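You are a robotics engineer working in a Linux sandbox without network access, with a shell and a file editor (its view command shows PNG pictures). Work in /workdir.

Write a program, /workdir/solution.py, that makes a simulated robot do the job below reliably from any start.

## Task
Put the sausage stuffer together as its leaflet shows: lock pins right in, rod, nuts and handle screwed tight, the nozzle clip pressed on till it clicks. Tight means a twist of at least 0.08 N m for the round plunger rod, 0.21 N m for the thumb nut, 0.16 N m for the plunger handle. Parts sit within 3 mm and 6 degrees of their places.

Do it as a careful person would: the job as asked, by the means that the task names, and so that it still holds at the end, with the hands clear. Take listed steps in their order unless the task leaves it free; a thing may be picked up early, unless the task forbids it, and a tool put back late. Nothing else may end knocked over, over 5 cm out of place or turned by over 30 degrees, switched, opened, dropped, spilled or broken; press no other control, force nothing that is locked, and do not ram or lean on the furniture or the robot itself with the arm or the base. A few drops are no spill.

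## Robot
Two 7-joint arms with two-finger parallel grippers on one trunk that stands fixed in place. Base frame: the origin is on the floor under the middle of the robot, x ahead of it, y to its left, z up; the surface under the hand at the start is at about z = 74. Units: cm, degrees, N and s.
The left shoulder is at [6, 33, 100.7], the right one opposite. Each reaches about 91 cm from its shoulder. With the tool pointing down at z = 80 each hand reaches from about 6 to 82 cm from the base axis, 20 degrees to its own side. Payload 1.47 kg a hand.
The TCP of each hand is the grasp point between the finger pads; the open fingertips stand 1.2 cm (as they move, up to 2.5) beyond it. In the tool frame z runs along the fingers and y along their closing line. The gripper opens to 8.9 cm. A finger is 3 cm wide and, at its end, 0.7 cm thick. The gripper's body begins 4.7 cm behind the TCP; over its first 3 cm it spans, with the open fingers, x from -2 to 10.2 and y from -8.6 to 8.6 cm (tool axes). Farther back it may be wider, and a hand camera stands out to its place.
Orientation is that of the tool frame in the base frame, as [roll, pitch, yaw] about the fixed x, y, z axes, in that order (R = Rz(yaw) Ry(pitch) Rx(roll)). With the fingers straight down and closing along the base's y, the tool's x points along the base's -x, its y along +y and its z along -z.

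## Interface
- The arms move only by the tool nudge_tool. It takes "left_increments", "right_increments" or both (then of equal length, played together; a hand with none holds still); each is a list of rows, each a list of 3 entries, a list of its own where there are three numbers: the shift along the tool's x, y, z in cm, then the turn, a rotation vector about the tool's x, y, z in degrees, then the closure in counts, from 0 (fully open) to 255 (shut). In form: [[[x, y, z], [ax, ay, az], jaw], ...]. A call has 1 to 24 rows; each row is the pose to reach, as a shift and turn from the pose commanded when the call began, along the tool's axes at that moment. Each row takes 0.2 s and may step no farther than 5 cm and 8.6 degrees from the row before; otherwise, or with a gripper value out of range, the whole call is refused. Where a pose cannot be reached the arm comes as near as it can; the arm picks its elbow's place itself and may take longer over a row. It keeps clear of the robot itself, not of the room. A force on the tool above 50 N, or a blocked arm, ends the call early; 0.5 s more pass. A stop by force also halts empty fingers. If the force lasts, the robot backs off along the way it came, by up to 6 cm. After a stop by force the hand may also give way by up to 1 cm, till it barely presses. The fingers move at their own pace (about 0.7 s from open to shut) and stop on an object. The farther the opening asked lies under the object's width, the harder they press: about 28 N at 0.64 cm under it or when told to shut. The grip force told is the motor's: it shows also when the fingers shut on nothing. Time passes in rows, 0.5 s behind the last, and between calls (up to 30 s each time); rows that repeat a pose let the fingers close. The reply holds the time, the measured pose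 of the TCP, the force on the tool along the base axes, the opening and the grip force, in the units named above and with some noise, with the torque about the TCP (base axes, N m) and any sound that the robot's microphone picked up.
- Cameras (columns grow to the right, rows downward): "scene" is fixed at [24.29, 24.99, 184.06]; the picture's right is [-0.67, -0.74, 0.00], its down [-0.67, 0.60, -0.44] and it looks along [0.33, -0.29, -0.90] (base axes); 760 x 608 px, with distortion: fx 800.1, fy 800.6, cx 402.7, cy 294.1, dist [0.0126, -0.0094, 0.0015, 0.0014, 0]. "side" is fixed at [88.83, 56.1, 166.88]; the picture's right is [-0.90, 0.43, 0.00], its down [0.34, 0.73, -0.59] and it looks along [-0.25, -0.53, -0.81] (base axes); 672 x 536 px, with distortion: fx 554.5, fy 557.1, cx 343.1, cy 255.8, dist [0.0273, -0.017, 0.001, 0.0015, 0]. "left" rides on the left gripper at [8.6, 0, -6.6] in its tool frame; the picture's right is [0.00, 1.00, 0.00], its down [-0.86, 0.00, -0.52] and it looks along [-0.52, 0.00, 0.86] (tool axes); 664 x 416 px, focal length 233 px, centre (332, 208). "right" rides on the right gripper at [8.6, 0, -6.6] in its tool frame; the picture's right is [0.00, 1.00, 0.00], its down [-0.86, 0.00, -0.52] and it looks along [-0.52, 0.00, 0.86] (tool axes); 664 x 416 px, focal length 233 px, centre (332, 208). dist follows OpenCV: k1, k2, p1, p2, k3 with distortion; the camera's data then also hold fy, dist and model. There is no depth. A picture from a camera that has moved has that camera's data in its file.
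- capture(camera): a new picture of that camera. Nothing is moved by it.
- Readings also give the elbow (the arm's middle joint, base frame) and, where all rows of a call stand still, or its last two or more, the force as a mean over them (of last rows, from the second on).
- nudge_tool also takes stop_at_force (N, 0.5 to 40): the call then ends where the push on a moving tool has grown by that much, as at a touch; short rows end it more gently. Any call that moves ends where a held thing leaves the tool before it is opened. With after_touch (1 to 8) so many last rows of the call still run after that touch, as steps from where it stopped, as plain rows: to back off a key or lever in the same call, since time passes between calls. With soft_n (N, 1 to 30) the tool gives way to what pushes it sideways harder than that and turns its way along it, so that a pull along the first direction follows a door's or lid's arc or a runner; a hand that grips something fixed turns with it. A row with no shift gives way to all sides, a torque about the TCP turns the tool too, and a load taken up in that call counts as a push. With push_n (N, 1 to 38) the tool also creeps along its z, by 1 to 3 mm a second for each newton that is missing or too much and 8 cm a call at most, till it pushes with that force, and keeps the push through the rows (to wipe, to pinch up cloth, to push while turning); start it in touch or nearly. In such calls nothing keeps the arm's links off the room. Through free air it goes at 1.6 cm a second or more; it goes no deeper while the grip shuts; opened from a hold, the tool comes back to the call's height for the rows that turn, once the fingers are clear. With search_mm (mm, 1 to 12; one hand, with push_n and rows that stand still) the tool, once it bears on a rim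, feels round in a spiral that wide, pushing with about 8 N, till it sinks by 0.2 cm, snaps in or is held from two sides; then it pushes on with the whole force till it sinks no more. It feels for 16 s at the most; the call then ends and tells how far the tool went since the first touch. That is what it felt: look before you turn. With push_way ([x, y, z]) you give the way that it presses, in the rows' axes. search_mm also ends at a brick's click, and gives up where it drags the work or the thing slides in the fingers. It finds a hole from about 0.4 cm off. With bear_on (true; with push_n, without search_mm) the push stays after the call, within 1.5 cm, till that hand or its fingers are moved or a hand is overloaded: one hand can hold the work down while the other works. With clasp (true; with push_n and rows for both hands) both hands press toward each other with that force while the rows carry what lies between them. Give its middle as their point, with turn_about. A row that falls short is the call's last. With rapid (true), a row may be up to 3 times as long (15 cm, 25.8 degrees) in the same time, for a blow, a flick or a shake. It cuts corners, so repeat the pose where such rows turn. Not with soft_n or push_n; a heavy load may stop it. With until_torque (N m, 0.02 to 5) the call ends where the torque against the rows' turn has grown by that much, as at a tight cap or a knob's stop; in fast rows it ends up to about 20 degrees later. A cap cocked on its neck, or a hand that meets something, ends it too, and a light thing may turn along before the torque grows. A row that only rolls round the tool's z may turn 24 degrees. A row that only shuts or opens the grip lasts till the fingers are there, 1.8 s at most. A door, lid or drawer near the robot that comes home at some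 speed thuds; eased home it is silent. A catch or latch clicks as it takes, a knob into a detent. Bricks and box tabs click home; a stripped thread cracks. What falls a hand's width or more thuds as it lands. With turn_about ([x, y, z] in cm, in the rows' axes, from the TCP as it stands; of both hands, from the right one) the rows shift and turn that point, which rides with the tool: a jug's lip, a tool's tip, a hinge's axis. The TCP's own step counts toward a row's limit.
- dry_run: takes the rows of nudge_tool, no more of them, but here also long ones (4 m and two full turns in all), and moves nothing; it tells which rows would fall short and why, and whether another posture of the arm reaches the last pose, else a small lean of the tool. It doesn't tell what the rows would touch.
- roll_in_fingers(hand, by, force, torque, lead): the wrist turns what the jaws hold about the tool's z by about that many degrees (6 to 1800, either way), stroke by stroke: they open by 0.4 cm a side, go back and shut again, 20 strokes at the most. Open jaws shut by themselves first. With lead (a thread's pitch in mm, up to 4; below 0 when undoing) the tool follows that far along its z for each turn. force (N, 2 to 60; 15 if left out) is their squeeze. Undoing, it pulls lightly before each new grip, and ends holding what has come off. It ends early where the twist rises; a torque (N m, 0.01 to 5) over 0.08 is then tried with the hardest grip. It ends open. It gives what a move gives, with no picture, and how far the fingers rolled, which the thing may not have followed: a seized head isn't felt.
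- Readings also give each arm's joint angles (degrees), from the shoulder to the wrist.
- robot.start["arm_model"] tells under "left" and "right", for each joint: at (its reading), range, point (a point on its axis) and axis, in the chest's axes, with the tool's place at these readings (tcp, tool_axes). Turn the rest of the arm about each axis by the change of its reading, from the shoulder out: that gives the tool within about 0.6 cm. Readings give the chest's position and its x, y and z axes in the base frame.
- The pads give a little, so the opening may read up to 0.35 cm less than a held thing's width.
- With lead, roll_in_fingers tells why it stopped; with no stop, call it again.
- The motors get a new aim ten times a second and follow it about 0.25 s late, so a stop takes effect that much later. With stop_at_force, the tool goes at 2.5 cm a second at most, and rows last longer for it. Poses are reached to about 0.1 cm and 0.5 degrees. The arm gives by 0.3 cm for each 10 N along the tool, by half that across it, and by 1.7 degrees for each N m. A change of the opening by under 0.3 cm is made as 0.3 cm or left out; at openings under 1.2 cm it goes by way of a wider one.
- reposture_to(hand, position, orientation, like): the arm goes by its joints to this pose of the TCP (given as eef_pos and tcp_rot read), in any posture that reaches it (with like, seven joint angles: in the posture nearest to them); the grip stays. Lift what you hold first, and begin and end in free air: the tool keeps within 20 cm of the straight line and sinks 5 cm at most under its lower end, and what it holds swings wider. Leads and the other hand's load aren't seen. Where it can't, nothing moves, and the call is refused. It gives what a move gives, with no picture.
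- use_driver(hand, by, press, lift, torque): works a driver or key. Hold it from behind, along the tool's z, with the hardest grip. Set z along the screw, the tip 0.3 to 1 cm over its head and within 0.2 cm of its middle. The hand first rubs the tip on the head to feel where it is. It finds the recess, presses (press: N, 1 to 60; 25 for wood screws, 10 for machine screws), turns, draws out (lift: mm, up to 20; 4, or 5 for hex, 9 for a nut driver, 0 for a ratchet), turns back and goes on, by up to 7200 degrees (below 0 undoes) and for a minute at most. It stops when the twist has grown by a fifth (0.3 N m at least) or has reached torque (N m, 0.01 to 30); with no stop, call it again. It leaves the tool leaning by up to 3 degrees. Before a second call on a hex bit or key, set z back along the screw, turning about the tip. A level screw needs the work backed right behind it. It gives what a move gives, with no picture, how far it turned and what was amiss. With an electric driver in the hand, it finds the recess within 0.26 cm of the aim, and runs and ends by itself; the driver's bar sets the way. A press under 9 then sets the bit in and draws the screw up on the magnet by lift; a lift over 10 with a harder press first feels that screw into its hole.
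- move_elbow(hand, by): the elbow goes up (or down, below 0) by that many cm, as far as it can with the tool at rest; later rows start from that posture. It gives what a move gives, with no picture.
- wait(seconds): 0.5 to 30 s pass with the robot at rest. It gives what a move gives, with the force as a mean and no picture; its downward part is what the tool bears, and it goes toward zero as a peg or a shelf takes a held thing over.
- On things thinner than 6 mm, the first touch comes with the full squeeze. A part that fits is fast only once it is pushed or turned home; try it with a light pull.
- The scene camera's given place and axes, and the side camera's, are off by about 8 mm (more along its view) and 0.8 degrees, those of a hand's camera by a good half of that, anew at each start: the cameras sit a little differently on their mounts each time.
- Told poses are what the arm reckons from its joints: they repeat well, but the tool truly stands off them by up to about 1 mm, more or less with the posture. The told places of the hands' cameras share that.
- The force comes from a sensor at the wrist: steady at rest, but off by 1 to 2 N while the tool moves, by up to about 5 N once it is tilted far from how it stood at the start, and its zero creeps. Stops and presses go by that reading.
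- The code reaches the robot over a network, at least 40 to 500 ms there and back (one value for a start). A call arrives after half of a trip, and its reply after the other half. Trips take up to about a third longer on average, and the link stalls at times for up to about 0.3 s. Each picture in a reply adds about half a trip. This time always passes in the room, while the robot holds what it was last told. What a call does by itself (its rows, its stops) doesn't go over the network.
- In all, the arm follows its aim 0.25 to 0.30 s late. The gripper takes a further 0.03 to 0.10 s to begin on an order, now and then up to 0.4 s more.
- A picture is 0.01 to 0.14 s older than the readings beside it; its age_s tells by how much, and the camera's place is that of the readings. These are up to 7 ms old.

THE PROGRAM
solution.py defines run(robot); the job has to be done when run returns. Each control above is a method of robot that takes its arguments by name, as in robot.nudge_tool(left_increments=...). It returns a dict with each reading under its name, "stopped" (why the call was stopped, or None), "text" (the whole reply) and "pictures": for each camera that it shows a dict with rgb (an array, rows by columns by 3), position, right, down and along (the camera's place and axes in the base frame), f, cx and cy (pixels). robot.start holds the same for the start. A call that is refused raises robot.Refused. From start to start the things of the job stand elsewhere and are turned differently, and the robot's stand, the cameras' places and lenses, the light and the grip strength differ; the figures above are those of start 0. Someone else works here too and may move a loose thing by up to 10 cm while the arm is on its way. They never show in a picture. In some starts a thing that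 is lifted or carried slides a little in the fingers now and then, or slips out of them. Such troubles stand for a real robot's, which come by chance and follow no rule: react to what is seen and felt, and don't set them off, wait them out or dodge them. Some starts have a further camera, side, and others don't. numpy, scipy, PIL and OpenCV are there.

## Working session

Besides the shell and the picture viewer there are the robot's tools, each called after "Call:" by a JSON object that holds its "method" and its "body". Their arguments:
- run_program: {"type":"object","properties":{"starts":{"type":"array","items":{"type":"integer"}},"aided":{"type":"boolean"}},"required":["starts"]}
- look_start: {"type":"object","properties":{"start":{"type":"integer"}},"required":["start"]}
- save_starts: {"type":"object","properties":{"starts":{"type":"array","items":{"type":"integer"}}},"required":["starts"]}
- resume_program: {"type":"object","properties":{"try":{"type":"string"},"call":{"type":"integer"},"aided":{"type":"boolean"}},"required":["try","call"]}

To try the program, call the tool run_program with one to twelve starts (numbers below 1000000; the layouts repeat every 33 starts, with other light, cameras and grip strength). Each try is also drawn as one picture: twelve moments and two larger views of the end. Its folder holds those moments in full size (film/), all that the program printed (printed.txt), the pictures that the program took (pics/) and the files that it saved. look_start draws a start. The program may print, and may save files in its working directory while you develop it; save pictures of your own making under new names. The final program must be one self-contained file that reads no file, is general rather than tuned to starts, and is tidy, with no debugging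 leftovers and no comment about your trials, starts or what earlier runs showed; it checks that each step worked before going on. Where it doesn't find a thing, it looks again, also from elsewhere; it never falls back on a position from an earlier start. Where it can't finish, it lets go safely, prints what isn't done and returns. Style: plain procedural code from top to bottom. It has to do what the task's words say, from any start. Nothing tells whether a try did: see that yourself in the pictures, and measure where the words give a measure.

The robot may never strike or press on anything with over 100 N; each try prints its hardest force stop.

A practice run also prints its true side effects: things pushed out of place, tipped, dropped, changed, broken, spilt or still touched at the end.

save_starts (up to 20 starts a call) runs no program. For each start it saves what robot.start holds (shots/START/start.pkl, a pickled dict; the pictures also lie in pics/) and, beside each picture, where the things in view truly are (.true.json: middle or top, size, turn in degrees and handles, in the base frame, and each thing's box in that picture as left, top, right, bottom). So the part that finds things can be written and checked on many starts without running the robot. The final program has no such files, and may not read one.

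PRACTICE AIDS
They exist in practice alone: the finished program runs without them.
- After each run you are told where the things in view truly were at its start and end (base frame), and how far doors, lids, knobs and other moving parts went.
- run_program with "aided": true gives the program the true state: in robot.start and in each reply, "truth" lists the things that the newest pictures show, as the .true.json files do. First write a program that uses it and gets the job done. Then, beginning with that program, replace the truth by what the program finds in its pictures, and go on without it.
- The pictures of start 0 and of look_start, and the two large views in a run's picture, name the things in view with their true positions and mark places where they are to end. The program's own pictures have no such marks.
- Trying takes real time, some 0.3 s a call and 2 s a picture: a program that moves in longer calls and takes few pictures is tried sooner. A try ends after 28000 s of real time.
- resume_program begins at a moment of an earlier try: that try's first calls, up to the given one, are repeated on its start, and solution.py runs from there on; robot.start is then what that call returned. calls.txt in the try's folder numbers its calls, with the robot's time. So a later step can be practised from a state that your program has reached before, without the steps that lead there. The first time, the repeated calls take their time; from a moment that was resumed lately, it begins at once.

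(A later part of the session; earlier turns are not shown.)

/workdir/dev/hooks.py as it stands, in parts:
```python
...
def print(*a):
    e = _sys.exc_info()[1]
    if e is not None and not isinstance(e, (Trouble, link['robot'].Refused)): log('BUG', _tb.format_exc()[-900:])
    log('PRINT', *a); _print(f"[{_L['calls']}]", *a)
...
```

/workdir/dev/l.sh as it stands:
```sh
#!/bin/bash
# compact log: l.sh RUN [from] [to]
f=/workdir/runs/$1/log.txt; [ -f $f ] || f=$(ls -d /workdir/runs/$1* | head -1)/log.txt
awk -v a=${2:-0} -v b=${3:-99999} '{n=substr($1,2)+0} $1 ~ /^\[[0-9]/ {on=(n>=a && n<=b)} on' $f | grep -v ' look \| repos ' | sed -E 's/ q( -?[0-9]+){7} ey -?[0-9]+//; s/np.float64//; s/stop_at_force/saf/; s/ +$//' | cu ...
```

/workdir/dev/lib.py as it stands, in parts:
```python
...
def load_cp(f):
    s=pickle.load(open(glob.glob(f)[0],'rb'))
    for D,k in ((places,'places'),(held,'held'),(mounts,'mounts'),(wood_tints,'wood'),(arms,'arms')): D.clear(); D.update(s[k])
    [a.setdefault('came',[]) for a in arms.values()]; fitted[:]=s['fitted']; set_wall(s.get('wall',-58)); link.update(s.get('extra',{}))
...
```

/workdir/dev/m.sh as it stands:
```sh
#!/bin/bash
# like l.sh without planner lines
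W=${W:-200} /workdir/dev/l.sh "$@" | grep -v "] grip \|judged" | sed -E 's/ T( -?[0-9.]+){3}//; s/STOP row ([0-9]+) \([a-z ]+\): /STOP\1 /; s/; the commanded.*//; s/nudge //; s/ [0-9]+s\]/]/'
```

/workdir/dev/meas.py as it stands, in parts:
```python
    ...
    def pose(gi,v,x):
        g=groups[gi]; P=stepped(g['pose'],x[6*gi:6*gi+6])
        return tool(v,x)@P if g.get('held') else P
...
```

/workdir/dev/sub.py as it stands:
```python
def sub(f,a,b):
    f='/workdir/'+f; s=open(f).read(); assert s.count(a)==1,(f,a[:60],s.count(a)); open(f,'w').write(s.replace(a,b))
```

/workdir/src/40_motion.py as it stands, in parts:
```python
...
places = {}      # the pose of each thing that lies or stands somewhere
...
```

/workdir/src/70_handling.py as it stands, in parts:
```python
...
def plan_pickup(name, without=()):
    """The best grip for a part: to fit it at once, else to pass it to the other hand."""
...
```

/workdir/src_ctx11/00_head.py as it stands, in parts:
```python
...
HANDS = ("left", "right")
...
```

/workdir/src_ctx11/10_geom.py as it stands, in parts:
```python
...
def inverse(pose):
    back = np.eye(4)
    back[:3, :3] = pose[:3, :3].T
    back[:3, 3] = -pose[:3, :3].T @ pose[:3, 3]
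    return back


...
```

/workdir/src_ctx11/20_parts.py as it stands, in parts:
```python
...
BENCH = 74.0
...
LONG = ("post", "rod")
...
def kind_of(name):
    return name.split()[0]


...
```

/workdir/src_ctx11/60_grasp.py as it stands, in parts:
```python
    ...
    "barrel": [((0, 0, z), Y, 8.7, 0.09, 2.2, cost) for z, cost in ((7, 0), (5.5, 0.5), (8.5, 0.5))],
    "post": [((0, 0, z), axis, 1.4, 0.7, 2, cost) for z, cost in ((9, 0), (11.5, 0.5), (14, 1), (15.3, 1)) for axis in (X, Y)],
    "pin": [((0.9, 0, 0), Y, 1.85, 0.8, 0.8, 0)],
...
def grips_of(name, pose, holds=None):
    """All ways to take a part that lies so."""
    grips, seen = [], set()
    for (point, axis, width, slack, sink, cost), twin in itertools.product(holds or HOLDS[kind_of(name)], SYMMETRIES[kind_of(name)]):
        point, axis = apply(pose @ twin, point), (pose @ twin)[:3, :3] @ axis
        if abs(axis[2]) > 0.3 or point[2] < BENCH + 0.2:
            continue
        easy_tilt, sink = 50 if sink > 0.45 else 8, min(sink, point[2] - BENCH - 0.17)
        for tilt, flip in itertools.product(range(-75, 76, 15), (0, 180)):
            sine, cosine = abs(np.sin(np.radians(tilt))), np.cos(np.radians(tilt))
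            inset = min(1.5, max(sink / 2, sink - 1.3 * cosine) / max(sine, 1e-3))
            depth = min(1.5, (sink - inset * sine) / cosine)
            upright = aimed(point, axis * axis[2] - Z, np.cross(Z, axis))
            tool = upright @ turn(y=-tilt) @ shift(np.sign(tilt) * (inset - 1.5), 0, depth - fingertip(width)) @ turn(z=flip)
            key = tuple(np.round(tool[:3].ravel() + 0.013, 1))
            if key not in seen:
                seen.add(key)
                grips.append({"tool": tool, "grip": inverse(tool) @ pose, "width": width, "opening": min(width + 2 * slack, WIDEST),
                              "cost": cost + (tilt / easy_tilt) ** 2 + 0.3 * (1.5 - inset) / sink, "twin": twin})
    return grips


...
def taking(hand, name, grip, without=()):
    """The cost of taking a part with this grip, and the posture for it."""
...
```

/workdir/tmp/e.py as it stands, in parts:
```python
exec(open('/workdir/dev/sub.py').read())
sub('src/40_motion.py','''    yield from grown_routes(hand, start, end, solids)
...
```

Call:
{"method": "run_program", "body": {"starts": [79,70,80,48,49,50,51,52,53,54,55,56], "aided": true}}

```text
start 79: the program ran to its end; ended at 1343 s after 676 calls; force stops 0; side effects: none; picture: runs/045_start79/film.png
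truly, at the start (base frame, cm): stuffer base middle [66.4, 8.1, 77.7], turned -92.0 degrees; yellow gasket middle [50.3, -8.2, 75.5], turned -116.0 degrees; white piston middle [80.8, -23.1, 76.3], turned 165.0 degrees; blue seal middle [45.3, -18.6, 75.6], turned -116.0 degrees; steel barrel middle [73.2, -10.5, 79.0], turned -98.0 degrees; square post middle [72.8, 34.3, 84.3], turned -99.0 degrees; lock pin middle [49.4, 14.2, 74.8], turned -99.0 degrees; square post middle [71.3, 24.4, 84.3], turned -99.0 degrees; lock pin middle [50.0, 9.9, 74.8], turned -92.0 degrees; red crossbar middle [64.1, -27.6, 74.7], turned 98.0 degrees; white nozzle middle [62.0, 43.4, 76.8], turned -87.0 degrees; thumb nut middle [49.9, 2.5, 74.9], turned 174.0 degrees; thumb nut middle [44.9, 1.5, 74.9], turned 106.0 degrees; round plunger rod middle [72.0, 29.4, 81.1], turned -99.0 degrees; plunger handle middle [60.1, 26.3, 75.1], turned -90.0 degrees; nozzle clip middle [40.5, 16.2, 74.7], turned -41.0 degrees
truly, at the end (base frame, cm): stuffer base middle [62.4, 1.9, 77.7], turned -96.0 degrees; yellow gasket middle [62.4, 2.0, 80.3], turned -166.0 degrees; white piston middle [62.5, 2.0, 83.7], turned 72.0 degrees; blue seal middle [62.5, 2.0, 82.8], turned 2.0 degrees; steel barrel middle [62.4, 1.9, 85.6], turned -17.0 degrees; square post middle [63.2, 10.1, 85.0], turned 82.0 degrees; lock pin middle [62.3, 10.2, 77.6], turned -99.0 degrees; square post middle [61.6, -6.2, 85.1], turned 83.0 degrees; lock pin middle [60.8, -6.1, 77.6], turned -93.0 degrees; red crossbar middle [62.5, 2.0, 92.7], turned -95.0 degrees; white nozzle middle [52.8, 2.8, 77.6], turned -95.0 degrees; thumb nut middle [63.2, 10.1, 94.3], turned -120.0 degrees; thumb nut middle [61.6, -6.1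, 94.3], turned -137.0 degrees; round plunger rod middle [62.5, 2.0, 91.2], turned -47.0 degrees; plunger handle middle [62.5, 2.0, 97.9], turned -96.0 degrees; nozzle clip middle [56.9, 2.5, 79.8], turned 85.0 degrees
[38] Trouble: the barrel has moved.
[676] The sausage stuffer is put together.

start 70: the program ran to its end; ended at 1533 s after 712 calls; force stops 0; side effects: none; picture: runs/045_start70/film.png
truly, at the start (base frame, cm): stuffer base middle [69.6, -3.6, 77.7], turned -83.0 degrees; yellow gasket middle [52.4, -22.2, 75.5], turned -85.0 degrees; white piston middle [69.3, -22.3, 76.3], turned 156.0 degrees; blue seal middle [53.3, -33.6, 75.6], turned -85.0 degrees; steel barrel middle [35.2, -10.5, 79.0], turned -4.0 degrees; square post middle [73.5, 25.5, 84.3], turned -90.0 degrees; lock pin middle [52.7, 5.1, 74.8], turned -103.0 degrees; square post middle [73.5, 15.5, 84.3], turned -90.0 degrees; lock pin middle [57.2, 0.9, 74.8], turned -89.0 degrees; red crossbar middle [68.2, -43.9, 74.7], turned 173.0 degrees; white nozzle middle [61.0, 25.4, 76.8], turned -90.0 degrees; thumb nut middle [57.4, -5.4, 74.9], turned 96.0 degrees; thumb nut middle [49.6, -1.7, 74.9], turned 73.0 degrees; round plunger rod middle [73.5, 20.5, 81.1], turned -90.0 degrees; plunger handle middle [63.3, 14.9, 75.1], turned 141.0 degrees; nozzle clip middle [43.8, 28.7, 74.7], turned -164.0 degrees
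truly, at the end (base frame, cm): stuffer base middle [59.0, -2.5, 77.7], turned -88.0 degrees; yellow gasket middle [59.1, -2.5, 80.3], turned -157.0 degrees; white piston middle [59.0, -2.3, 83.7], turned -2.0 degrees; blue seal middle [59.0, -2.4, 82.8], turned 91.0 degrees; steel barrel middle [59.0, -2.5, 85.6], turned -77.0 degrees; square post middle [58.6, 5.7, 85.0], turned -89.0 degrees; lock pin middle [57.8, 5.6, 77.6], turned -91.0 degrees; square post middle [59.4, -10.6, 85.1], turned -89.0 degrees; lock pin middle [58.5, -10.7, 77.6], turned -86.0 degrees; red crossbar middle [59.0, -2.5, 92.7], turned -87.0 degrees; white nozzle middle [49.3, -2.9, 77.6], turned -87.0 degrees; thumb nut middle [59.4, -10.6, 94.3], turned 64.0 degrees; thumb nut middle [58.6, 5.7, 94.3], turned 64.0 degrees; round plunger rod middle [59.0, -2.3, 91.2], turned -99.0 degrees; plunger handle middle [59.0, -2.3, 97.9], turned 93.0 degrees; nozzle clip middle [53.4, -2.7, 79.8], turned 93.0 degrees
[712] The sausage stuffer is put together.

start 80: the program ran to its end; ended at 1009 s after 426 calls; force stops 0; side effects: none; picture: runs/045_start80/film.png
truly, at the start (base frame, cm): stuffer base middle [71.5, 9.4, 77.7], turned -85.0 degrees; yellow gasket middle [54.3, -12.0, 75.5], turned -100.0 degrees; white piston middle [73.7, -32.3, 76.3], turned -6.0 degrees; blue seal middle [52.2, -23.3, 75.6], turned -100.0 degrees; steel barrel middle [77.7, -15.2, 79.0], turned -68.0 degrees; square post middle [78.5, 35.5, 84.3], turned -90.0 degrees; lock pin middle [58.2, 16.5, 74.8], turned -56.0 degrees; square post middle [78.5, 25.5, 84.3], turned -90.0 degrees; lock pin middle [58.7, 9.1, 74.8], turned -73.0 degrees; red crossbar middle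 [67.6, -16.2, 74.7], turned -88.0 degrees; white nozzle middle [60.7, 45.0, 76.8], turned -64.0 degrees; thumb nut middle [44.5, 5.5, 74.9], turned -41.0 degrees; thumb nut middle [54.9, -0.4, 74.9], turned -121.0 degrees; round plunger rod middle [78.5, 30.5, 81.1], turned -90.0 degrees; plunger handle middle [69.3, 30.0, 75.1], turned -132.0 degrees; nozzle clip middle [60.9, 36.5, 74.7], turned 72.0 degrees
truly, at the end (base frame, cm): stuffer base middle [57.0, 7.2, 77.7], turned -92.0 degrees; yellow gasket middle [57.1, 7.1, 80.3], turned -146.0 degrees; white piston middle [57.1, 7.2, 83.7], turned -107.0 degrees; blue seal middle [57.1, 7.2, 82.8], turned 166.0 degrees; steel barrel middle [57.0, 7.2, 85.6], turned 36.0 degrees; square post middle [56.7, -1.0, 85.0], turned -92.0 degrees; lock pin middle [42.1, 17.9, 74.8], turned -55.0 degrees; square post middle [61.8, -0.5, 76.2], turned -35.0 degrees; lock pin middle [42.0, -3.1, 74.8], turned 56.0 degrees; red crossbar middle [67.6, -16.2, 74.7], turned -88.0 degrees; white nozzle middle [60.7, 45.0, 76.8], turned -64.0 degrees; thumb nut middle [44.5, 5.5, 74.9], turned -41.0 degrees; thumb nut middle [48.0, 26.9, 74.9], turned 149.0 degrees; round plunger rod middle [57.1, 7.2, 91.2], turned -69.0 degrees; plunger handle middle [69.3, 30.0, 75.1], turned -132.0 degrees; nozzle clip middle [60.9, 36.5, 74.7], turned 72.0 degrees
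[121] Trouble: the piston slipped out of the fingers.
[318] Trouble: the post 2 slipped out of the fingers.
[363] Trouble: no hand can get at the post 1.
[365] Trouble: no hand can get at the post 1.
[384] Trouble: no hand can get at the post 1.
[384] Trouble: no hand can get at the post 1.
[404] Trouble: no hand can get at the post 1.
[404] Trouble: no hand can get at the post 1.
[424] Trouble: no hand can get at the post 1.
[424] Trouble: no hand can get at the post 1.
[426] Not done: post 1, pin 1, pin 2, crossbar, nut 1, nut 2, handle, nozzle, clip.

start 48: the program ran to its end; ended at 1853 s after 841 calls; force stops 0; side effects: none; picture: runs/045_start48/film.png
truly, at the start (base frame, cm): stuffer base middle [68.2, 9.5, 77.7], turned -96.0 degrees; yellow gasket middle [43.6, -11.1, 75.5], turned -74.0 degrees; white piston middle [89.9, -20.7, 76.3], turned 140.0 degrees; blue seal middle [46.8, -22.1, 75.6], turned -74.0 degrees; steel barrel middle [71.8, -14.4, 79.0], turned -92.0 degrees; square post middle [73.5, 35.5, 84.3], turned -90.0 degrees; lock pin middle [50.7, 16.3, 74.8], turned -97.0 degrees; square post middle [73.5, 25.5, 84.3], turned -90.0 degrees; lock pin middle [56.1, 20.7, 74.8], turned -83.0 degrees; red crossbar middle [63.0, -13.8, 74.7], turned -85.0 degrees; white nozzle middle [51.9, 43.0, 76.8], turned -77.0 degrees; thumb nut middle [53.8, 5.7, 74.9], turned -38.0 degrees; thumb nut middle [56.9, -5.4, 74.9], turned 77.0 degrees; round plunger rod middle [73.5, 30.5, 81.1], turned -90.0 degrees; plunger handle middle [58.8, 34.1, 75.1], turned 7.0 degrees; nozzle clip middle [47.9, 22.1, 74.7], turned 164.0 degrees
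truly, at the end (base frame, cm): stuffer base middle [60.3, 1.3, 77.7], turned -84.0 degrees; yellow gasket middle [60.3, 1.3, 80.3], turned -138.0 degrees; white piston middle [60.2, 1.2, 83.7], turned 160.0 degrees; blue seal middle [60.3, 1.2, 82.8], turned -127.0 degrees; steel barrel middle [60.3, 1.2, 85.6], turned 8.0 degrees; square post middle [59.5, 9.4, 85.0], turned 93.0 degrees; lock pin middle [60.2, -6.9, 77.6], turned -82.0 degrees; square post middle [61.1, -6.9, 85.0], turned -87.0 degrees; lock pin middle [58.7, 9.3, 77.6], turned -88.0 degrees; red crossbar middle [60.4, 1.2, 92.7], turned 96.0 degrees; white nozzle middle [50.7, 0.3, 77.6], turned -86.0 degrees; thumb nut middle [59.5, 9.4, 94.3], turned 149.0 degrees; thumb nut middle [61.1, -6.9, 94.3], turned -31.0 degrees; round plunger rod middle [60.2, 1.2, 91.2], turned -41.0 degrees; plunger handle middle [60.3, 1.2, 97.9], turned -84.0 degrees; nozzle clip middle [54.8, 0.7, 79.8], turned 96.0 degrees
[148] Trouble: the seal slipped out of the fingers.
[431] Trouble: the crossbar did not go in.
[598] Trouble: the handle slipped out of the fingers.
[763] Trouble: the nozzle slipped out of the fingers.
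[841] The sausage stuffer is put together.

start 49: the program ran to its end; ended at 1409 s after 768 calls; force stops 0; side effects: none; picture: runs/045_start49/film.png
truly, at the start (base frame, cm): stuffer base middle [72.4, 7.3, 77.7], turned -94.0 degrees; yellow gasket middle [56.5, -8.7, 75.5], turned -94.0 degrees; white piston middle [87.8, -26.0, 76.3], turned -55.0 degrees; blue seal middle [55.6, -20.1, 75.6], turned -94.0 degrees; steel barrel middle [77.4, -12.9, 79.0], turned 163.0 degrees; square post middle [76.0, 33.3, 84.3], turned -105.0 degrees; lock pin middle [52.5, 14.8, 74.8], turned -85.0 degrees; square post middle [73.3, 23.6, 84.3], turned -105.0 degrees; lock pin middle [54.4, 9.6, 74.8], turned -110.0 degrees; red crossbar middle [67.4, -18.0, 74.7], turned -87.0 degrees; white nozzle middle [53.4, 38.0, 76.8], turned -99.0 degrees; thumb nut middle [57.7, 1.6, 74.9], turned -28.0 degrees; thumb nut middle [43.4, 3.4, 74.9], turned 123.0 degrees; round plunger rod middle [74.6, 28.4, 81.1], turned -105.0 degrees; plunger handle middle [55.6, 19.7, 75.1], turned 179.0 degrees; nozzle clip middle [64.4, 40.9, 74.7], turned -12.0 degrees
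truly, at the end (base frame, cm): stuffer base middle [57.0, 9.8, 77.7], turned -93.0 degrees; yellow gasket middle [57.0, 9.8, 80.3], turned 172.0 degrees; white piston middle [57.0, 9.8, 83.7], turned 167.0 degrees; blue seal middle [57.0, 9.7, 82.8], turned 70.0 degrees; steel barrel middle [57.1, 9.8, 85.6], turned -110.0 degrees; square post middle [57.3, 18.0, 85.0], turned 85.0 degrees; lock pin middle [56.5, 18.0, 77.6], turned -96.0 degrees; square post middle [56.6, 1.6, 85.0], turned -94.0 degrees; lock pin middle [55.8, 1.7, 77.6], turned -90.0 degrees; red crossbar middle [57.0, 9.8, 92.7], turned 88.0 degrees; white nozzle middle [47.3, 10.2, 77.6], turned -91.0 degrees; thumb nut middle [56.6, 1.6, 94.3], turned 170.0 degrees; thumb nut middle [57.3, 18.0, 94.3], turned 123.0 degrees; round plunger rod middle [57.0, 9.8, 91.2], turned 12.0 degrees; plunger handle middle [57.0, 9.8, 97.9], turned -93.0 degrees; nozzle clip middle [51.4, 10.0, 79.8], turned 88.0 degrees
[768] The sausage stuffer is put together.

start 50: the program ran to its end; ended at 1461 s after 711 calls; force stops 0; side effects: none; picture: runs/045_start50/film.png
truly, at the start (base frame, cm): stuffer base middle [67.8, 1.7, 77.7], turned -93.0 degrees; yellow gasket middle [47.1, -17.6, 75.5], turned -90.0 degrees; white piston middle [84.6, -31.9, 76.3], turned -153.0 degrees; blue seal middle [47.1, -29.1, 75.6], turned -90.0 degrees; steel barrel middle [73.3, -17.4, 79.0], turned -94.0 degrees; square post middle [73.5, 30.5, 84.3], turned -90.0 degrees; lock pin middle [56.5, 9.6, 74.8], turned -104.0 degrees; square post middle [73.5, 20.5, 84.3], turned -90.0 degrees; lock pin middle [52.3, 4.3, 74.8], turned -66.0 degrees; red crossbar middle [64.6, -21.2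, 74.7], turned -91.0 degrees; white nozzle middle [49.0, 37.9, 76.8], turned -86.0 degrees; thumb nut middle [57.8, -13.9, 74.9], turned 122.0 degrees; thumb nut middle [54.6, -5.1, 74.9], turned -85.0 degrees; round plunger rod middle [73.5, 25.5, 81.1], turned -90.0 degrees; plunger handle middle [60.6, 21.0, 75.1], turned -166.0 degrees; nozzle clip middle [56.2, 30.8, 74.7], turned -27.0 degrees
truly, at the end (base frame, cm): stuffer base middle [58.6, 2.6, 77.7], turned -90.0 degrees; yellow gasket middle [58.6, 2.6, 80.3], turned -135.0 degrees; white piston middle [58.7, 2.6, 83.7], turned -124.0 degrees; blue seal middle [58.7, 2.5, 82.8], turned 24.0 degrees; steel barrel middle [58.6, 2.6, 85.6], turned -84.0 degrees; square post middle [58.6, 10.8, 85.0], turned -92.0 degrees; lock pin middle [57.7, 10.8, 77.6], turned -88.0 degrees; square post middle [58.7, -5.6, 85.0], turned -93.0 degrees; lock pin middle [57.8, -5.6, 77.6], turned -89.0 degrees; red crossbar middle [58.6, 2.6, 92.7], turned -89.0 degrees; white nozzle middle [49.0, 2.5, 77.6], turned -89.0 degrees; thumb nut middle [58.7, -5.6, 94.3], turned 61.0 degrees; thumb nut middle [58.6, 10.8, 94.3], turned -51.0 degrees; round plunger rod middle [58.7, 2.6, 91.2], turned 73.0 degrees; plunger handle middle [58.7, 2.6, 97.9], turned 91.0 degrees; nozzle clip middle [53.1, 2.6, 79.8], turned 90.0 degrees
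[711] The sausage stuffer is put together.

start 51: the program ran to its end; ended at 1529 s after 882 calls; force stops 0; side effects: none; picture: runs/045_start51/film.png
truly, at the start (base frame, cm): stuffer base middle [67.8, -3.2, 77.7], turned -94.0 degrees; yellow gasket middle [54.7, -21.8, 75.5], turned -99.0 degrees; white piston middle [74.3, -42.7, 76.3], turned -129.0 degrees; blue seal middle [52.9, -33.2, 75.6], turned -99.0 degrees; steel barrel middle [72.9, -26.1, 79.0], turned -76.0 degrees; square post middle [73.5, 25.5, 84.3], turned -90.0 degrees; lock pin middle [55.1, 7.8, 74.8], turned -96.0 degrees; square post middle [73.5, 15.5, 84.3], turned -90.0 degrees; lock pin middle [54.0, -3.2, 74.8], turned -88.0 degrees; red crossbar middle [63.5, -30.4, 74.7], turned -88.0 degrees; white nozzle middle [61.4, 30.3, 76.8], turned -86.0 degrees; thumb nut middle [47.1, -10.4, 74.9], turned -143.0 degrees; thumb nut middle [43.1, -17.4, 74.9], turned -113.0 degrees; round plunger rod middle [73.5, 20.5, 81.1], turned -90.0 degrees; plunger handle middle [58.8, 17.4, 75.1], turned -58.0 degrees; nozzle clip middle [48.0, 2.9, 74.7], turned -78.0 degrees
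truly, at the end (base frame, cm): stuffer base middle [59.6, -1.7, 77.7], turned -85.0 degrees; yellow gasket middle [59.6, -1.7, 80.3], turned -154.0 degrees; white piston middle [59.7, -1.6, 83.7], turned -92.0 degrees; blue seal middle [59.7, -1.7, 82.8], turned -124.0 degrees; steel barrel middle [59.7, -1.7, 85.6], turned -58.0 degrees; square post middle [58.9, 6.4, 85.0], turned -87.0 degrees; lock pin middle [58.1, 6.3, 77.6], turned -83.0 degrees; square post middle [60.3, -9.9, 85.0], turned -88.0 degrees; lock pin middle [59.5, -9.9, 77.6], turned -87.0 degrees; red crossbar middle [59.7, -1.7, 92.7], turned 95.0 degrees; white nozzle middle [50.0, -2.7, 77.6], turned -85.0 degrees; thumb nut middle [58.9, 6.4, 94.3], turned 107.0 degrees; thumb nut middle [60.3, -9.9, 94.3], turned -3.0 degrees; round plunger rod middle [59.7, -1.6, 91.2], turned 142.0 degrees; plunger handle middle [59.7, -1.6, 97.9], turned -84.0 degrees; nozzle clip middle [54.1, -2.2, 79.8], turned 95.0 degrees
[137] Trouble: the seal slipped out of the fingers.
[882] The sausage stuffer is put together.

start 52: the program ran to its end; ended at 1789 s after 842 calls; force stops 0; side effects: none; picture: runs/045_start52/film.png
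truly, at the start (base frame, cm): stuffer base middle [65.1, 6.6, 77.7], turned -93.0 degrees; yellow gasket middle [52.7, -14.6, 75.5], turned -81.0 degrees; white piston middle [73.6, -26.6, 76.3], turned 46.0 degrees; blue seal middle [54.6, -26.0, 75.6], turned -81.0 degrees; steel barrel middle [71.9, -12.9, 79.0], turned -76.0 degrees; square post middle [73.1, 34.8, 84.3], turned -95.0 degrees; lock pin middle [52.8, 15.2, 74.8], turned -116.0 degrees; square post middle [72.2, 24.9, 84.3], turned -95.0 degrees; lock pin middle [52.0, 9.6, 74.8], turned -79.0 degrees; red crossbar middle [63.5, -16.5, 74.7], turned -90.0 degrees; white nozzle middle [53.9, 43.3, 76.8], turned -68.0 degrees; thumb nut middle [45.3, 4.4, 74.9], turned -137.0 degrees; thumb nut middle [43.2, -5.1, 74.9], turned 20.0 degrees; round plunger rod middle [72.6, 29.9, 81.1], turned -95.0 degrees; plunger handle middle [60.3, 25.7, 75.1], turned 129.0 degrees; nozzle clip middle [39.7, 12.8, 74.7], turned -78.0 degrees
truly, at the end (base frame, cm): stuffer base middle [56.6, 7.0, 77.7], turned -87.0 degrees; yellow gasket middle [56.6, 7.0, 80.3], turned 10.0 degrees; white piston middle [56.8, 7.1, 83.7], turned 100.0 degrees; blue seal middle [56.8, 7.1, 82.8], turned 21.0 degrees; steel barrel middle [56.7, 7.1, 85.6], turned 16.0 degrees; square post middle [56.1, 15.2, 85.0], turned 91.0 degrees; lock pin middle [55.3, 15.1, 77.6], turned -90.0 degrees; square post middle [57.1, -1.2, 85.0], turned -89.0 degrees; lock pin middle [56.3, -1.2, 77.6], turned -87.0 degrees; red crossbar middle [56.6, 7.2, 92.7], turned -87.0 degrees; white nozzle middle [47.0, 6.5, 77.6], turned 101.0 degrees; thumb nut middle [56.1, 15.2, 94.3], turned 20.0 degrees; thumb nut middle [57.1, -1.2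, 94.3], turned -92.0 degrees; round plunger rod middle [56.8, 7.1, 91.2], turned 84.0 degrees; plunger handle middle [56.8, 7.1, 97.9], turned -86.0 degrees; nozzle clip middle [51.1, 6.7, 79.8], turned 94.0 degrees
[248] Trouble: the barrel has slid in the fingers.
[293] Trouble: the post 1 has slid in the fingers.
[296] Trouble: the post 1 has slid in the fingers.
[310] Trouble: the post 1 did not stay where it was put.
[602] Trouble: the handle slipped out of the fingers.
[760] Trouble: the nozzle slipped out of the fingers.
[842] The sausage stuffer is put together.

start 53: the program ran to its end; ended at 1376 s after 726 calls; force stops 0; side effects: none; picture: runs/045_start53/film.png
truly, at the start (base frame, cm): stuffer base middle [69.2, 2.7, 77.7], turned -90.0 degrees; yellow gasket middle [58.8, -15.2, 75.5], turned -91.0 degrees; white piston middle [80.8, -29.4, 76.3], turned -36.0 degrees; blue seal middle [58.5, -26.7, 75.6], turned -91.0 degrees; steel barrel middle [77.4, -17.5, 79.0], turned -91.0 degrees; square post middle [77.0, 31.6, 84.3], turned -87.0 degrees; lock pin middle [53.6, 9.2, 74.8], turned -94.0 degrees; square post middle [77.6, 21.7, 84.3], turned -87.0 degrees; lock pin middle [55.6, 3.4, 74.8], turned -100.0 degrees; red crossbar middle [69.0, -21.2, 74.7], turned -91.0 degrees; white nozzle middle [54.8, 27.7, 76.8], turned -78.0 degrees; thumb nut middle [53.1, -3.1, 74.9], turned 15.0 degrees; thumb nut middle [45.7, -17.9, 74.9], turned -9.0 degrees; round plunger rod middle [77.3, 26.7, 81.1], turned -87.0 degrees; plunger handle middle [66.8, 23.7, 75.1], turned -155.0 degrees; nozzle clip middle [51.9, 17.1, 74.7], turned -66.0 degrees
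truly, at the end (base frame, cm): stuffer base middle [56.6, 5.9, 77.7], turned -89.0 degrees; yellow gasket middle [56.6, 6.0, 80.3], turned -151.0 degrees; white piston middle [56.7, 6.1, 83.7], turned -100.0 degrees; blue seal middle [56.7, 6.1, 82.8], turned 98.0 degrees; steel barrel middle [56.6, 6.0, 85.6], turned 19.0 degrees; square post middle [56.5, 14.1, 85.0], turned -92.0 degrees; lock pin middle [55.6, 14.2, 77.6], turned -90.0 degrees; square post middle [56.8, -2.3, 85.0], turned -92.0 degrees; lock pin middle [55.9, -2.3, 77.6], turned -86.0 degrees; red crossbar middle [56.7, 6.0, 92.7], turned -89.0 degrees; white nozzle middle [46.9, 5.7, 77.6], turned -89.0 degrees; thumb nut middle [56.5, 14.1, 94.3], turned 174.0 degrees; thumb nut middle [56.8, -2.3, 94.3], turned 7.0 degrees; round plunger rod middle [56.7, 6.1, 91.2], turned -96.0 degrees; plunger handle middle [56.7, 6.1, 97.9], turned -89.0 degrees; nozzle clip middle [51.1, 5.8, 79.8], turned 92.0 degrees
[726] The sausage stuffer is put together.

start 54: the program ran to its end; ended at 1246 s after 679 calls; force stops 0; side effects: none; picture: runs/045_start54/film.png
truly, at the start (base frame, cm): stuffer base middle [68.0, 9.1, 77.7], turned -112.0 degrees; yellow gasket middle [50.0, -10.3, 75.5], turned -93.0 degrees; white piston middle [62.9, -33.6, 76.3], turned 169.0 degrees; blue seal middle [49.4, -21.8, 75.6], turned -93.0 degrees; steel barrel middle [72.9, -10.2, 79.0], turned -93.0 degrees; square post middle [72.0, 39.3, 84.3], turned -87.0 degrees; lock pin middle [48.8, 14.6, 74.8], turned -110.0 degrees; square post middle [72.5, 29.3, 84.3], turned -87.0 degrees; lock pin middle [52.6, 2.1, 74.8], turned -115.0 degrees; red crossbar middle [63.5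, -16.5, 74.7], turned -90.0 degrees; white nozzle middle [47.3, 37.9, 76.8], turned -95.0 degrees; thumb nut middle [42.6, 16.8, 74.9], turned 7.0 degrees; thumb nut middle [37.5, -10.3, 74.9], turned 76.0 degrees; round plunger rod middle [72.3, 34.3, 81.1], turned -87.0 degrees; plunger handle middle [65.3, 32.8, 75.6], turned -90.0 degrees; nozzle clip middle [51.3, 26.1, 74.7], turned -97.0 degrees
truly, at the end (base frame, cm): stuffer base middle [57.2, 8.7, 77.7], turned -96.0 degrees; yellow gasket middle [57.1, 8.7, 80.3], turned -145.0 degrees; white piston middle [57.1, 8.7, 83.7], turned -167.0 degrees; blue seal middle [57.1, 8.7, 82.8], turned 8.0 degrees; steel barrel middle [57.2, 8.6, 85.6], turned 139.0 degrees; square post middle [58.0, 16.9, 85.0], turned 82.0 degrees; lock pin middle [57.2, 16.9, 77.6], turned -94.0 degrees; square post middle [56.3, 0.6, 85.0], turned -99.0 degrees; lock pin middle [55.5, 0.6, 77.6], turned -98.0 degrees; red crossbar middle [57.3, 8.7, 92.7], turned -96.0 degrees; white nozzle middle [47.6, 9.8, 77.6], turned -97.0 degrees; thumb nut middle [58.0, 16.9, 94.3], turned 125.0 degrees; thumb nut middle [56.3, 0.6, 94.3], turned -49.0 degrees; round plunger rod middle [57.1, 8.7, 91.2], turned 114.0 degrees; plunger handle middle [57.1, 8.7, 97.9], turned 84.0 degrees; nozzle clip middle [51.6, 9.3, 79.8], turned 85.0 degrees
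[679] The sausage stuffer is put together.

start 55: the program ran to its end; ended at 1893 s after 916 calls; force stops 0; side effects: none; picture: runs/045_start55/film.png
truly, at the start (base frame, cm): stuffer base middle [70.2, 8.0, 77.7], turned -85.0 degrees; yellow gasket middle [52.8, -12.5, 75.5], turned -106.0 degrees; white piston middle [72.3, -24.4, 76.3], turned -107.0 degrees; blue seal middle [49.6, -23.6, 75.6], turned -106.0 degrees; steel barrel middle [72.2, -10.9, 79.0], turned -89.0 degrees; square post middle [72.6, 36.8, 84.3], turned -86.0 degrees; lock pin middle [48.3, 15.1, 74.8], turned -77.0 degrees; square post middle [73.3, 26.8, 84.3], turned -86.0 degrees; lock pin middle [56.6, 15.4, 74.8], turned -88.0 degrees; red crossbar middle [62.8, -16.7, 74.7], turned -89.0 degrees; white nozzle middle [55.3, 43.2, 76.8], turned -86.0 degrees; thumb nut middle [54.9, 5.2, 74.9], turned 164.0 degrees; thumb nut middle [52.7, -2.7, 74.9], turned -17.0 degrees; round plunger rod middle [73.0, 31.8, 81.1], turned -86.0 degrees; plunger handle middle [61.8, 31.4, 75.1], turned 140.0 degrees; nozzle clip middle [48.5, 27.0, 74.7], turned 56.0 degrees
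truly, at the end (base frame, cm): stuffer base middle [56.5, 7.4, 77.7], turned -91.0 degrees; yellow gasket middle [56.5, 7.5, 80.3], turned -129.0 degrees; white piston middle [56.6, 7.4, 83.7], turned -47.0 degrees; blue seal middle [56.6, 7.4, 82.8], turned 3.0 degrees; steel barrel middle [56.6, 7.4, 85.6], turned 94.0 degrees; square post middle [56.6, 15.6, 85.0], turned -93.0 degrees; lock pin middle [55.6, -0.7, 77.6], turned -92.0 degrees; square post middle [56.4, -0.8, 85.0], turned -94.0 degrees; lock pin middle [55.7, 15.6, 77.6], turned -94.0 degrees; red crossbar middle [56.6, 7.5, 92.7], turned -90.0 degrees; white nozzle middle [46.8, 7.4, 77.6], turned -90.0 degrees; thumb nut middle [56.6, 15.6, 94.3], turned 61.0 degrees; thumb nut middle [56.4, -0.8, 94.3], turned 175.0 degrees; round plunger rod middle [56.6, 7.4, 91.2], turned 137.0 degrees; plunger handle middle [56.6, 7.3, 97.9], turned -91.0 degrees; nozzle clip middle [50.9, 7.5, 79.8], turned 90.0 degrees
[117] Trouble: the gasket slipped out of the fingers.
[213] Trouble: the rod slipped out of the fingers.
[331] Trouble: the barrel slipped out of the fingers.
[916] The sausage stuffer is put together.

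start 56: the program ran to its end; ended at 1437 s after 717 calls; force stops 0; side effects: none; picture: runs/045_start56/film.png
truly, at the start (base frame, cm): stuffer base middle [66.7, -3.5, 77.7], turned -89.0 degrees; yellow gasket middle [47.6, -22.6, 75.5], turned -80.0 degrees; white piston middle [78.8, -39.3, 76.3], turned 19.0 degrees; blue seal middle [49.6, -33.9, 75.6], turned -80.0 degrees; steel barrel middle [71.9, -23.5, 79.0], turned -84.0 degrees; square post middle [71.9, 28.7, 84.3], turned -85.0 degrees; lock pin middle [63.9, 10.6, 74.8], turned -78.0 degrees; square post middle [72.7, 18.7, 84.3], turned -85.0 degrees; lock pin middle [54.0, 6.2, 74.8], turned -88.0 degrees; red crossbar middle [62.3, -28.2, 74.7], turned -90.0 degrees; white nozzle middle [57.1, 29.7, 76.8], turned -103.0 degrees; thumb nut middle [53.5, -4.5, 74.9], turned -82.0 degrees; thumb nut middle [55.4, -11.4, 74.9], turned -86.0 degrees; round plunger rod middle [72.3, 23.7, 81.1], turned -85.0 degrees; plunger handle middle [54.6, 17.5, 75.1], turned -134.0 degrees; nozzle clip middle [37.0, 11.5, 74.7], turned -9.0 degrees
truly, at the end (base frame, cm): stuffer base middle [60.0, -1.3, 77.7], turned -90.0 degrees; yellow gasket middle [60.1, -1.4, 80.3], turned -157.0 degrees; white piston middle [60.1, -1.3, 83.7], turned -3.0 degrees; blue seal middle [60.1, -1.3, 82.8], turned 137.0 degrees; steel barrel middle [60.1, -1.3, 85.6], turned -68.0 degrees; square post middle [60.0, 6.9, 85.0], turned -93.0 degrees; lock pin middle [59.2, 6.9, 77.6], turned -92.0 degrees; square post middle [60.0, -9.5, 85.0], turned -93.0 degrees; lock pin middle [59.2, -9.5, 77.6], turned -87.0 degrees; red crossbar middle [60.0, -1.3, 92.7], turned -90.0 degrees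; white nozzle middle [50.4, -1.4, 77.6], turned -90.0 degrees; thumb nut middle [60.0, 6.9, 94.3], turned 70.0 degrees; thumb nut middle [60.0, -9.5, 94.3], turned -159.0 degrees; round plunger rod middle [60.1, -1.3, 91.2], turned -97.0 degrees; plunger handle middle [60.1, -1.3, 97.9], turned 90.0 degrees; nozzle clip middle [54.5, -1.3, 79.8], turned 90.0 degrees
[251] Trouble: the barrel has moved.
[717] The sausage stuffer is put together.
```

```bash
cd /workdir && bash dev/m.sh 045_start80 305 366 | cut -c1-220
```

```text
[305] r 1r j0  57.00 7.35 88.98 | 180.0 44.9 -61.9 F -0.6 -0.6 0.5 w 8.88 0.1
[306] r 7r j0  58.72 4.19 92.27 | 180.0 44.9 -61.9 F -0.1 -0.5 0.7 w 8.88 0.0
[307] machine moved 0.05 -0.04 -0.03 0.00 0.00 -0.70 share 0.76
[307] CHECKPOINT post 2
[309] l 1r j175  34.07 31.03 104.02 | 180.0 0.0 0.1 F 0.3 -0.5 -0.1 w 2.76 0.0
[311] refit post 2 78.25 25.55 74.82 | 0.0 0.0 -2.0 moved 0.00 -0.00 -0.00 share 0.79
[311] again post 2 78.25 25.55 74.82 | 0.0 0.0 -2.0 share 1.00 [('square post', [78.5, 35.5, 84.3], -90.0, 0, [74.8, 93.9]), ('square post', [78.5, 25.5, 84.3], -90.0, 0, [74.8, 93.9])]
[312] l 1r j175  75.75 25.61 93.25 | -180.0 30.0 177.9 F -0.1 -0.4 0.7 w 2.76 0.2
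[313] l 8r j175 {'saf': 8} 77.76 25.56 89.76 | -180.0 30.0 177.9 F -0.1 -0.7 1.2 w 2.76 0.1
[314] l 1r j255  77.76 25.57 89.71 | -180.0 30.0 177.9 F -0.2 -0.7 0.6 w 1.4 27.7
[315] l 9r j255 {'saf': 12} 77.73 25.55 94.22 | -180.0 29.9 177.9 F -0.1 -0.7 -2.0 w 1.4 28.0
[316] held post 2 change -0.00 0.00 0.02 -0.02 -0.74 0.08 share 0.69
[316] held post 2 change -0.21 -0.00 0.70 -0.05 0.05 0.06 share 0.72
[318] LOST post 2 68.80 9.69 99.30 | 2.9 0.6 -3.5 [('square post', [78.5, 35.5, 84.3], -90.0, 0, [74.8, 93.9]), ('square post', [78.5, 25.5, 88.8], -93.0, 0, [79.3, 98.4])]
[318] PRINT Trouble: the post 2 slipped out of the fingers.
[318] RECOVER (False,) held [] lost ['post 2']
[319] l 1r j221  68.37 8.93 114.28 | 176.8 28.8 174.9 F 0.2 -0.4 0.9 w 1.2 0.0
[320] l 7r j221  65.93 8.82 118.62 | 176.8 28.8 174.9 F 0.2 -0.7 0.5 w 1.2 0.1
[321] l 1r j0  65.94 8.83 118.61 | 176.8 28.8 174.9 F 0.2 -0.6 0.7 w 8.88 0.0
[331] r 1r j0  33.98 -27.03 103.97 | 180.0 0.1 0.0 F 0.4 -0.5 0.3 w 8.88 0.0
[339] find post 2 67.28 7.37 76.17 | -90.7 -81.8 145.8 cpu 37
[341] l 1r j175  34.00 30.98 104.01 | -179.9 0.2 0.1 F 0.1 -0.5 0.0 w 2.76 0.1
[343] refit post 2 78.48 35.66 74.84 | 0.0 0.0 4.4 moved -0.01 -0.06 -0.00 share 0.81
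[343] again post 2 78.48 35.66 74.84 | 0.0 0.0 4.4 share 1.00 [('square post', [78.5, 35.5, 84.3], -90.0, 0, [74.8, 93.9]), ('square post', [61.8, -0.5, 76.2], -35.0, 90, [75.5, 76.9])]
[344] l 1r j175  76.02 35.43 93.27 | -180.0 30.1 -175.5 F -0.2 -0.5 0.6 w 2.76 0.1
[345] l 8r j175 {'saf': 8} 77.98 35.67 89.74 | -180.0 30.0 -175.5 F 0.2 -0.6 0.8 w 2.76 0.1
[346] l 1r j255  77.98 35.66 89.77 | -180.0 30.1 -175.6 F 0.2 -0.5 0.7 w 1.4 28.1
[347] l 9r j255 {'saf': 12} 77.96 35.60 94.26 | -180.0 30.0 -175.5 F -0.1 -0.5 -2.0 w 1.4 27.3
[348] held post 2 change -0.06 -0.00 -0.02 0.02 0.07 -0.09 share 0.77
[348] held post 2 change -0.07 -0.01 -0.38 0.03 0.35 -0.06 share 0.81
[350] REFUSED reposture_to it found no way there; nothing moved
[355] held post 2 change 0.01 -0.00 0.00 0.01 -0.04 -0.03 share 0.70
[355] held post 2 change 0.02 -0.00 0.00 0.01 -0.05 -0.01 share 0.71
[355] machine moved -0.14 0.10 0.04 -0.00 -0.00 0.52 share 0.77
[356] l 2r j255 {'saf': 5} 56.10 -0.90 94.43 | 179.8 30.1 177.9 F 0.0 -0.4 -2.0 w 1.4 28.0
[357] held post 2 change 0.00 -0.00 -0.00 0.00 -0.01 -0.01 share 0.73
[357] held post 2 change 0.00 -0.00 -0.00 -0.00 -0.02 -0.00 share 0.73
[357] machine moved -0.01 -0.01 0.01 -0.00 -0.00 0.02 share 0.74
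[358] l 1r j255 {'saf': 5} 56.12 -0.89 94.47 | 179.8 30.1 178.0 F -0.1 -0.5 -1.7 w 1.4 27.8
[358] lined up post 2 err -0.03 0.02 4.03 0.09 -0.07 -0.04 [('square post', [56.6, -1.0, 89.1], -92.0, 0, [79.5, 98.6]), ('square post', [61.8, -0.5, 76.2], -35.0, 90, [75.5, 76.9])]
[359] l 24r j255 {'saf': 4} 56.16 -0.90 90.85 | 179.8 30.1 178.0 F -0.1 -0.4 -1.7 w 1.4 28.2
[360] l 5r j255 {'saf': 4} 56.16 -0.88 90.44 | 179.8 30.1 178.0 F 0.2 -0.6 -1.0 w 1.4 27.6  STOP5 force as was asked
[360] inserted post 2 0.01 0.04 -0.00 0.09 -0.07 -0.04
[361] l 1r j180  56.16 -0.88 90.45 | 179.8 30.1 178.0 F 0.0 -0.5 0.7 w 2.64 0.0
[362] l 7r j180  53.61 -0.84 94.78 | 179.8 30.1 178.0 F -0.2 -0.4 0.8 w 2.64 0.0
[363] machine moved -0.01 0.01 -0.03 -0.00 -0.00 0.03 share 0.78
[363] CHECKPOINT post 1
[363] PRINT Trouble: no hand can get at the post 1.
[363] RECOVER (False,) held [] lost []
[364] l 1r j179  53.62 -0.84 94.77 | 179.8 30.1 178.0 F -0.1 -0.6 0.5 w 2.64 0.2
[365] l 7r j179  51.11 -0.74 99.09 | 179.9 30.1 178.0 F -0.1 -0.5 0.6 w 2.64 0.0
[365] PRINT Trouble: no hand can get at the post 1.
[365] RECOVER (True,) held [] lost []
[366] l 1r j0  51.15 -0.73 99.08 | 179.8 30.1 178.0 F -0.1 -0.6 0.9 w 8.88 0.1
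```

View /workdir/runs/045_start80/film.png

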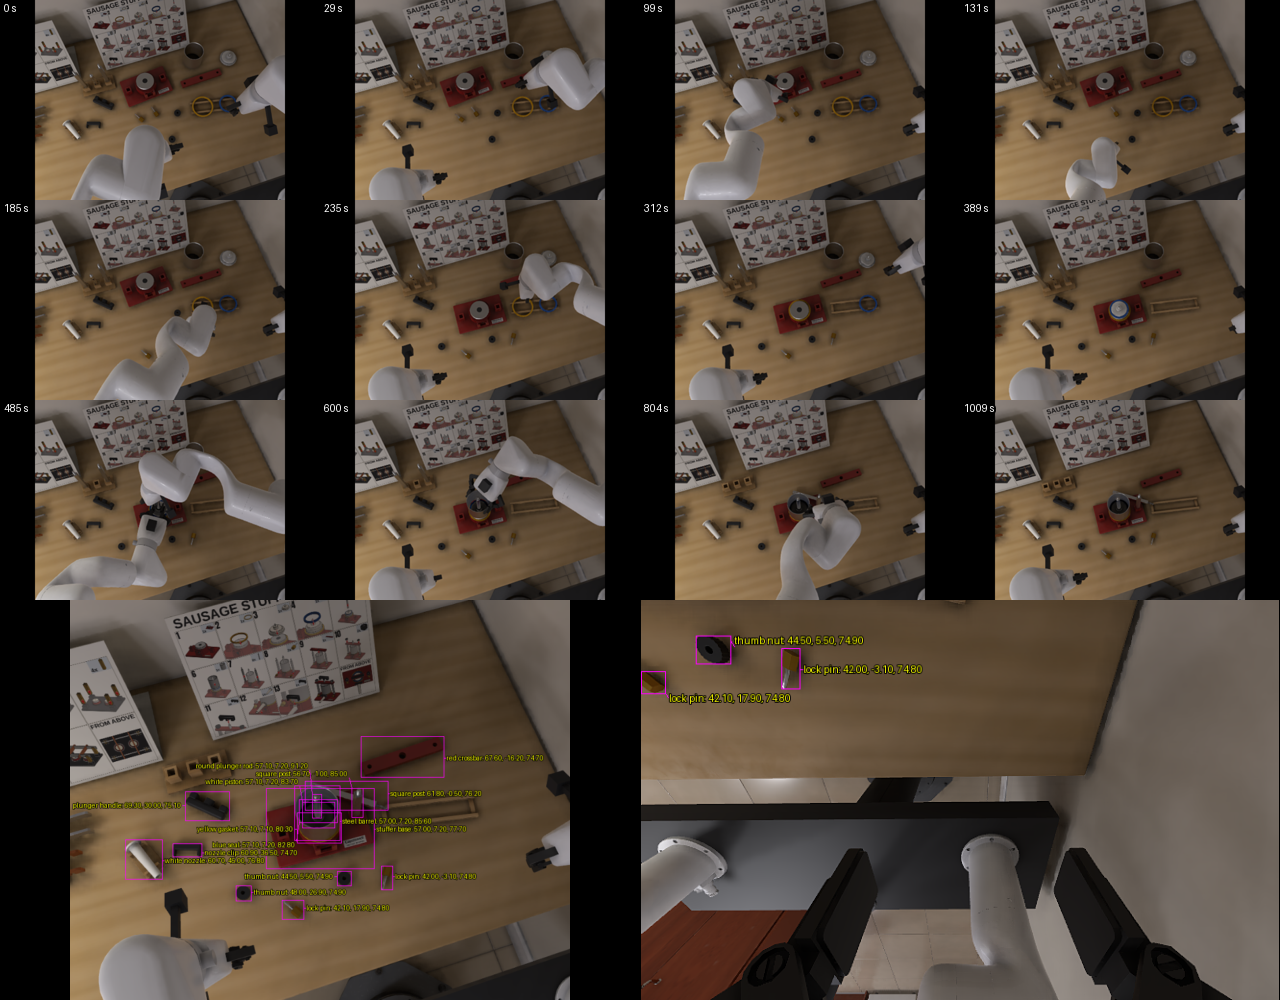

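```bash
cd /workdir && cat > tmp/p80.py <<'EOF'
exec(open('/workdir/dev/v.py').read().split("if __name__")[0])
import time
def load():
    load_cp('/workdir/runs/045_start80/cp_post_1.pkl')
load()
np.set_printoptions(precision=2,suppress=True)
print({k:v[:3,3].round(1) for k,v in places.items() if 'post' in k or k=='base'}, fitted)
for name in ['post 1']:
    t=time.process_time()
    gs=grips_of(name,places[name]); print(len(gs))
    ok=[(round(taking(h,name,g)[0],1),h,(inverse(g['grip'])[:3,3]).round(1)) for g in gs for h in HANDS]
    print(sorted([o for o in ok if o[0]<99],key=lambda o:o[0])[:8])
    g=plan_pickup(name); print('plan',g and (g['hand'],g['total'],g['tool'][:3,3]), time.process_time()-t)
EOF
python3 tmp/p80.py
cat > tmp/ed.py <<'EOF'
exec(open('/workdir/dev/sub.py').read())
sub('src/60_grasp.py','''        easy_tilt, sink = 50 if sink > 0.45 else 8, min(sink, point[2] - BENCH - 0.17)
''','''        floor = point[2] - 0.7 if kind_of(name) in LONG and abs(pose[2, 2]) < 0.5 else BENCH
        easy_tilt, sink = 50 if sink > 0.45 else 8, min(sink, point[2] - max(floor, BENCH) - 0.17)
''')
sub('src/60_grasp.py','((9, 0), (11.5, 0.5), (14, 1), (15.3, 1))','((9, 0), (11.5, 0.5), (14, 1), (15.3, 1), (5.5, 3), (2, 4))')
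EOF
python3 tmp/ed.py; python3 tmp/p80.py
```

```text
{'post 1': array([67.3,  7.4, 76.2]), 'base': array([56.9,  7.3, 74. ]), 'post 2': array([56.7, -0.9, 75.5])} ['gasket', 'piston', 'seal', 'rod', 'barrel', 'post 2']
88
[]
plan None 5.018869689000001
{'post 1': array([67.3,  7.4, 76.2]), 'base': array([56.9,  7.3, 74. ]), 'post 2': array([56.7, -0.9, 75.5])} ['gasket', 'piston', 'seal', 'rod', 'barrel', 'post 2']
132
[(np.float64(1.6), 'left', array([ 2.3, -0. ,  1.3])), (np.float64(2.0), 'left', array([2.3, 0. , 1.3])), (np.float64(2.7), 'right', array([ 2. ,  0. , 16.4])), (np.float64(3.9), 'left', array([ 2.4, -0. ,  1.7])), (np.float64(4.7), 'right', array([ 2.4,  0. , 15.6]))]
plan ('right', np.float64(9.66627288079573), array([57.66, -5.93, 78.14])) 1.176453999
```

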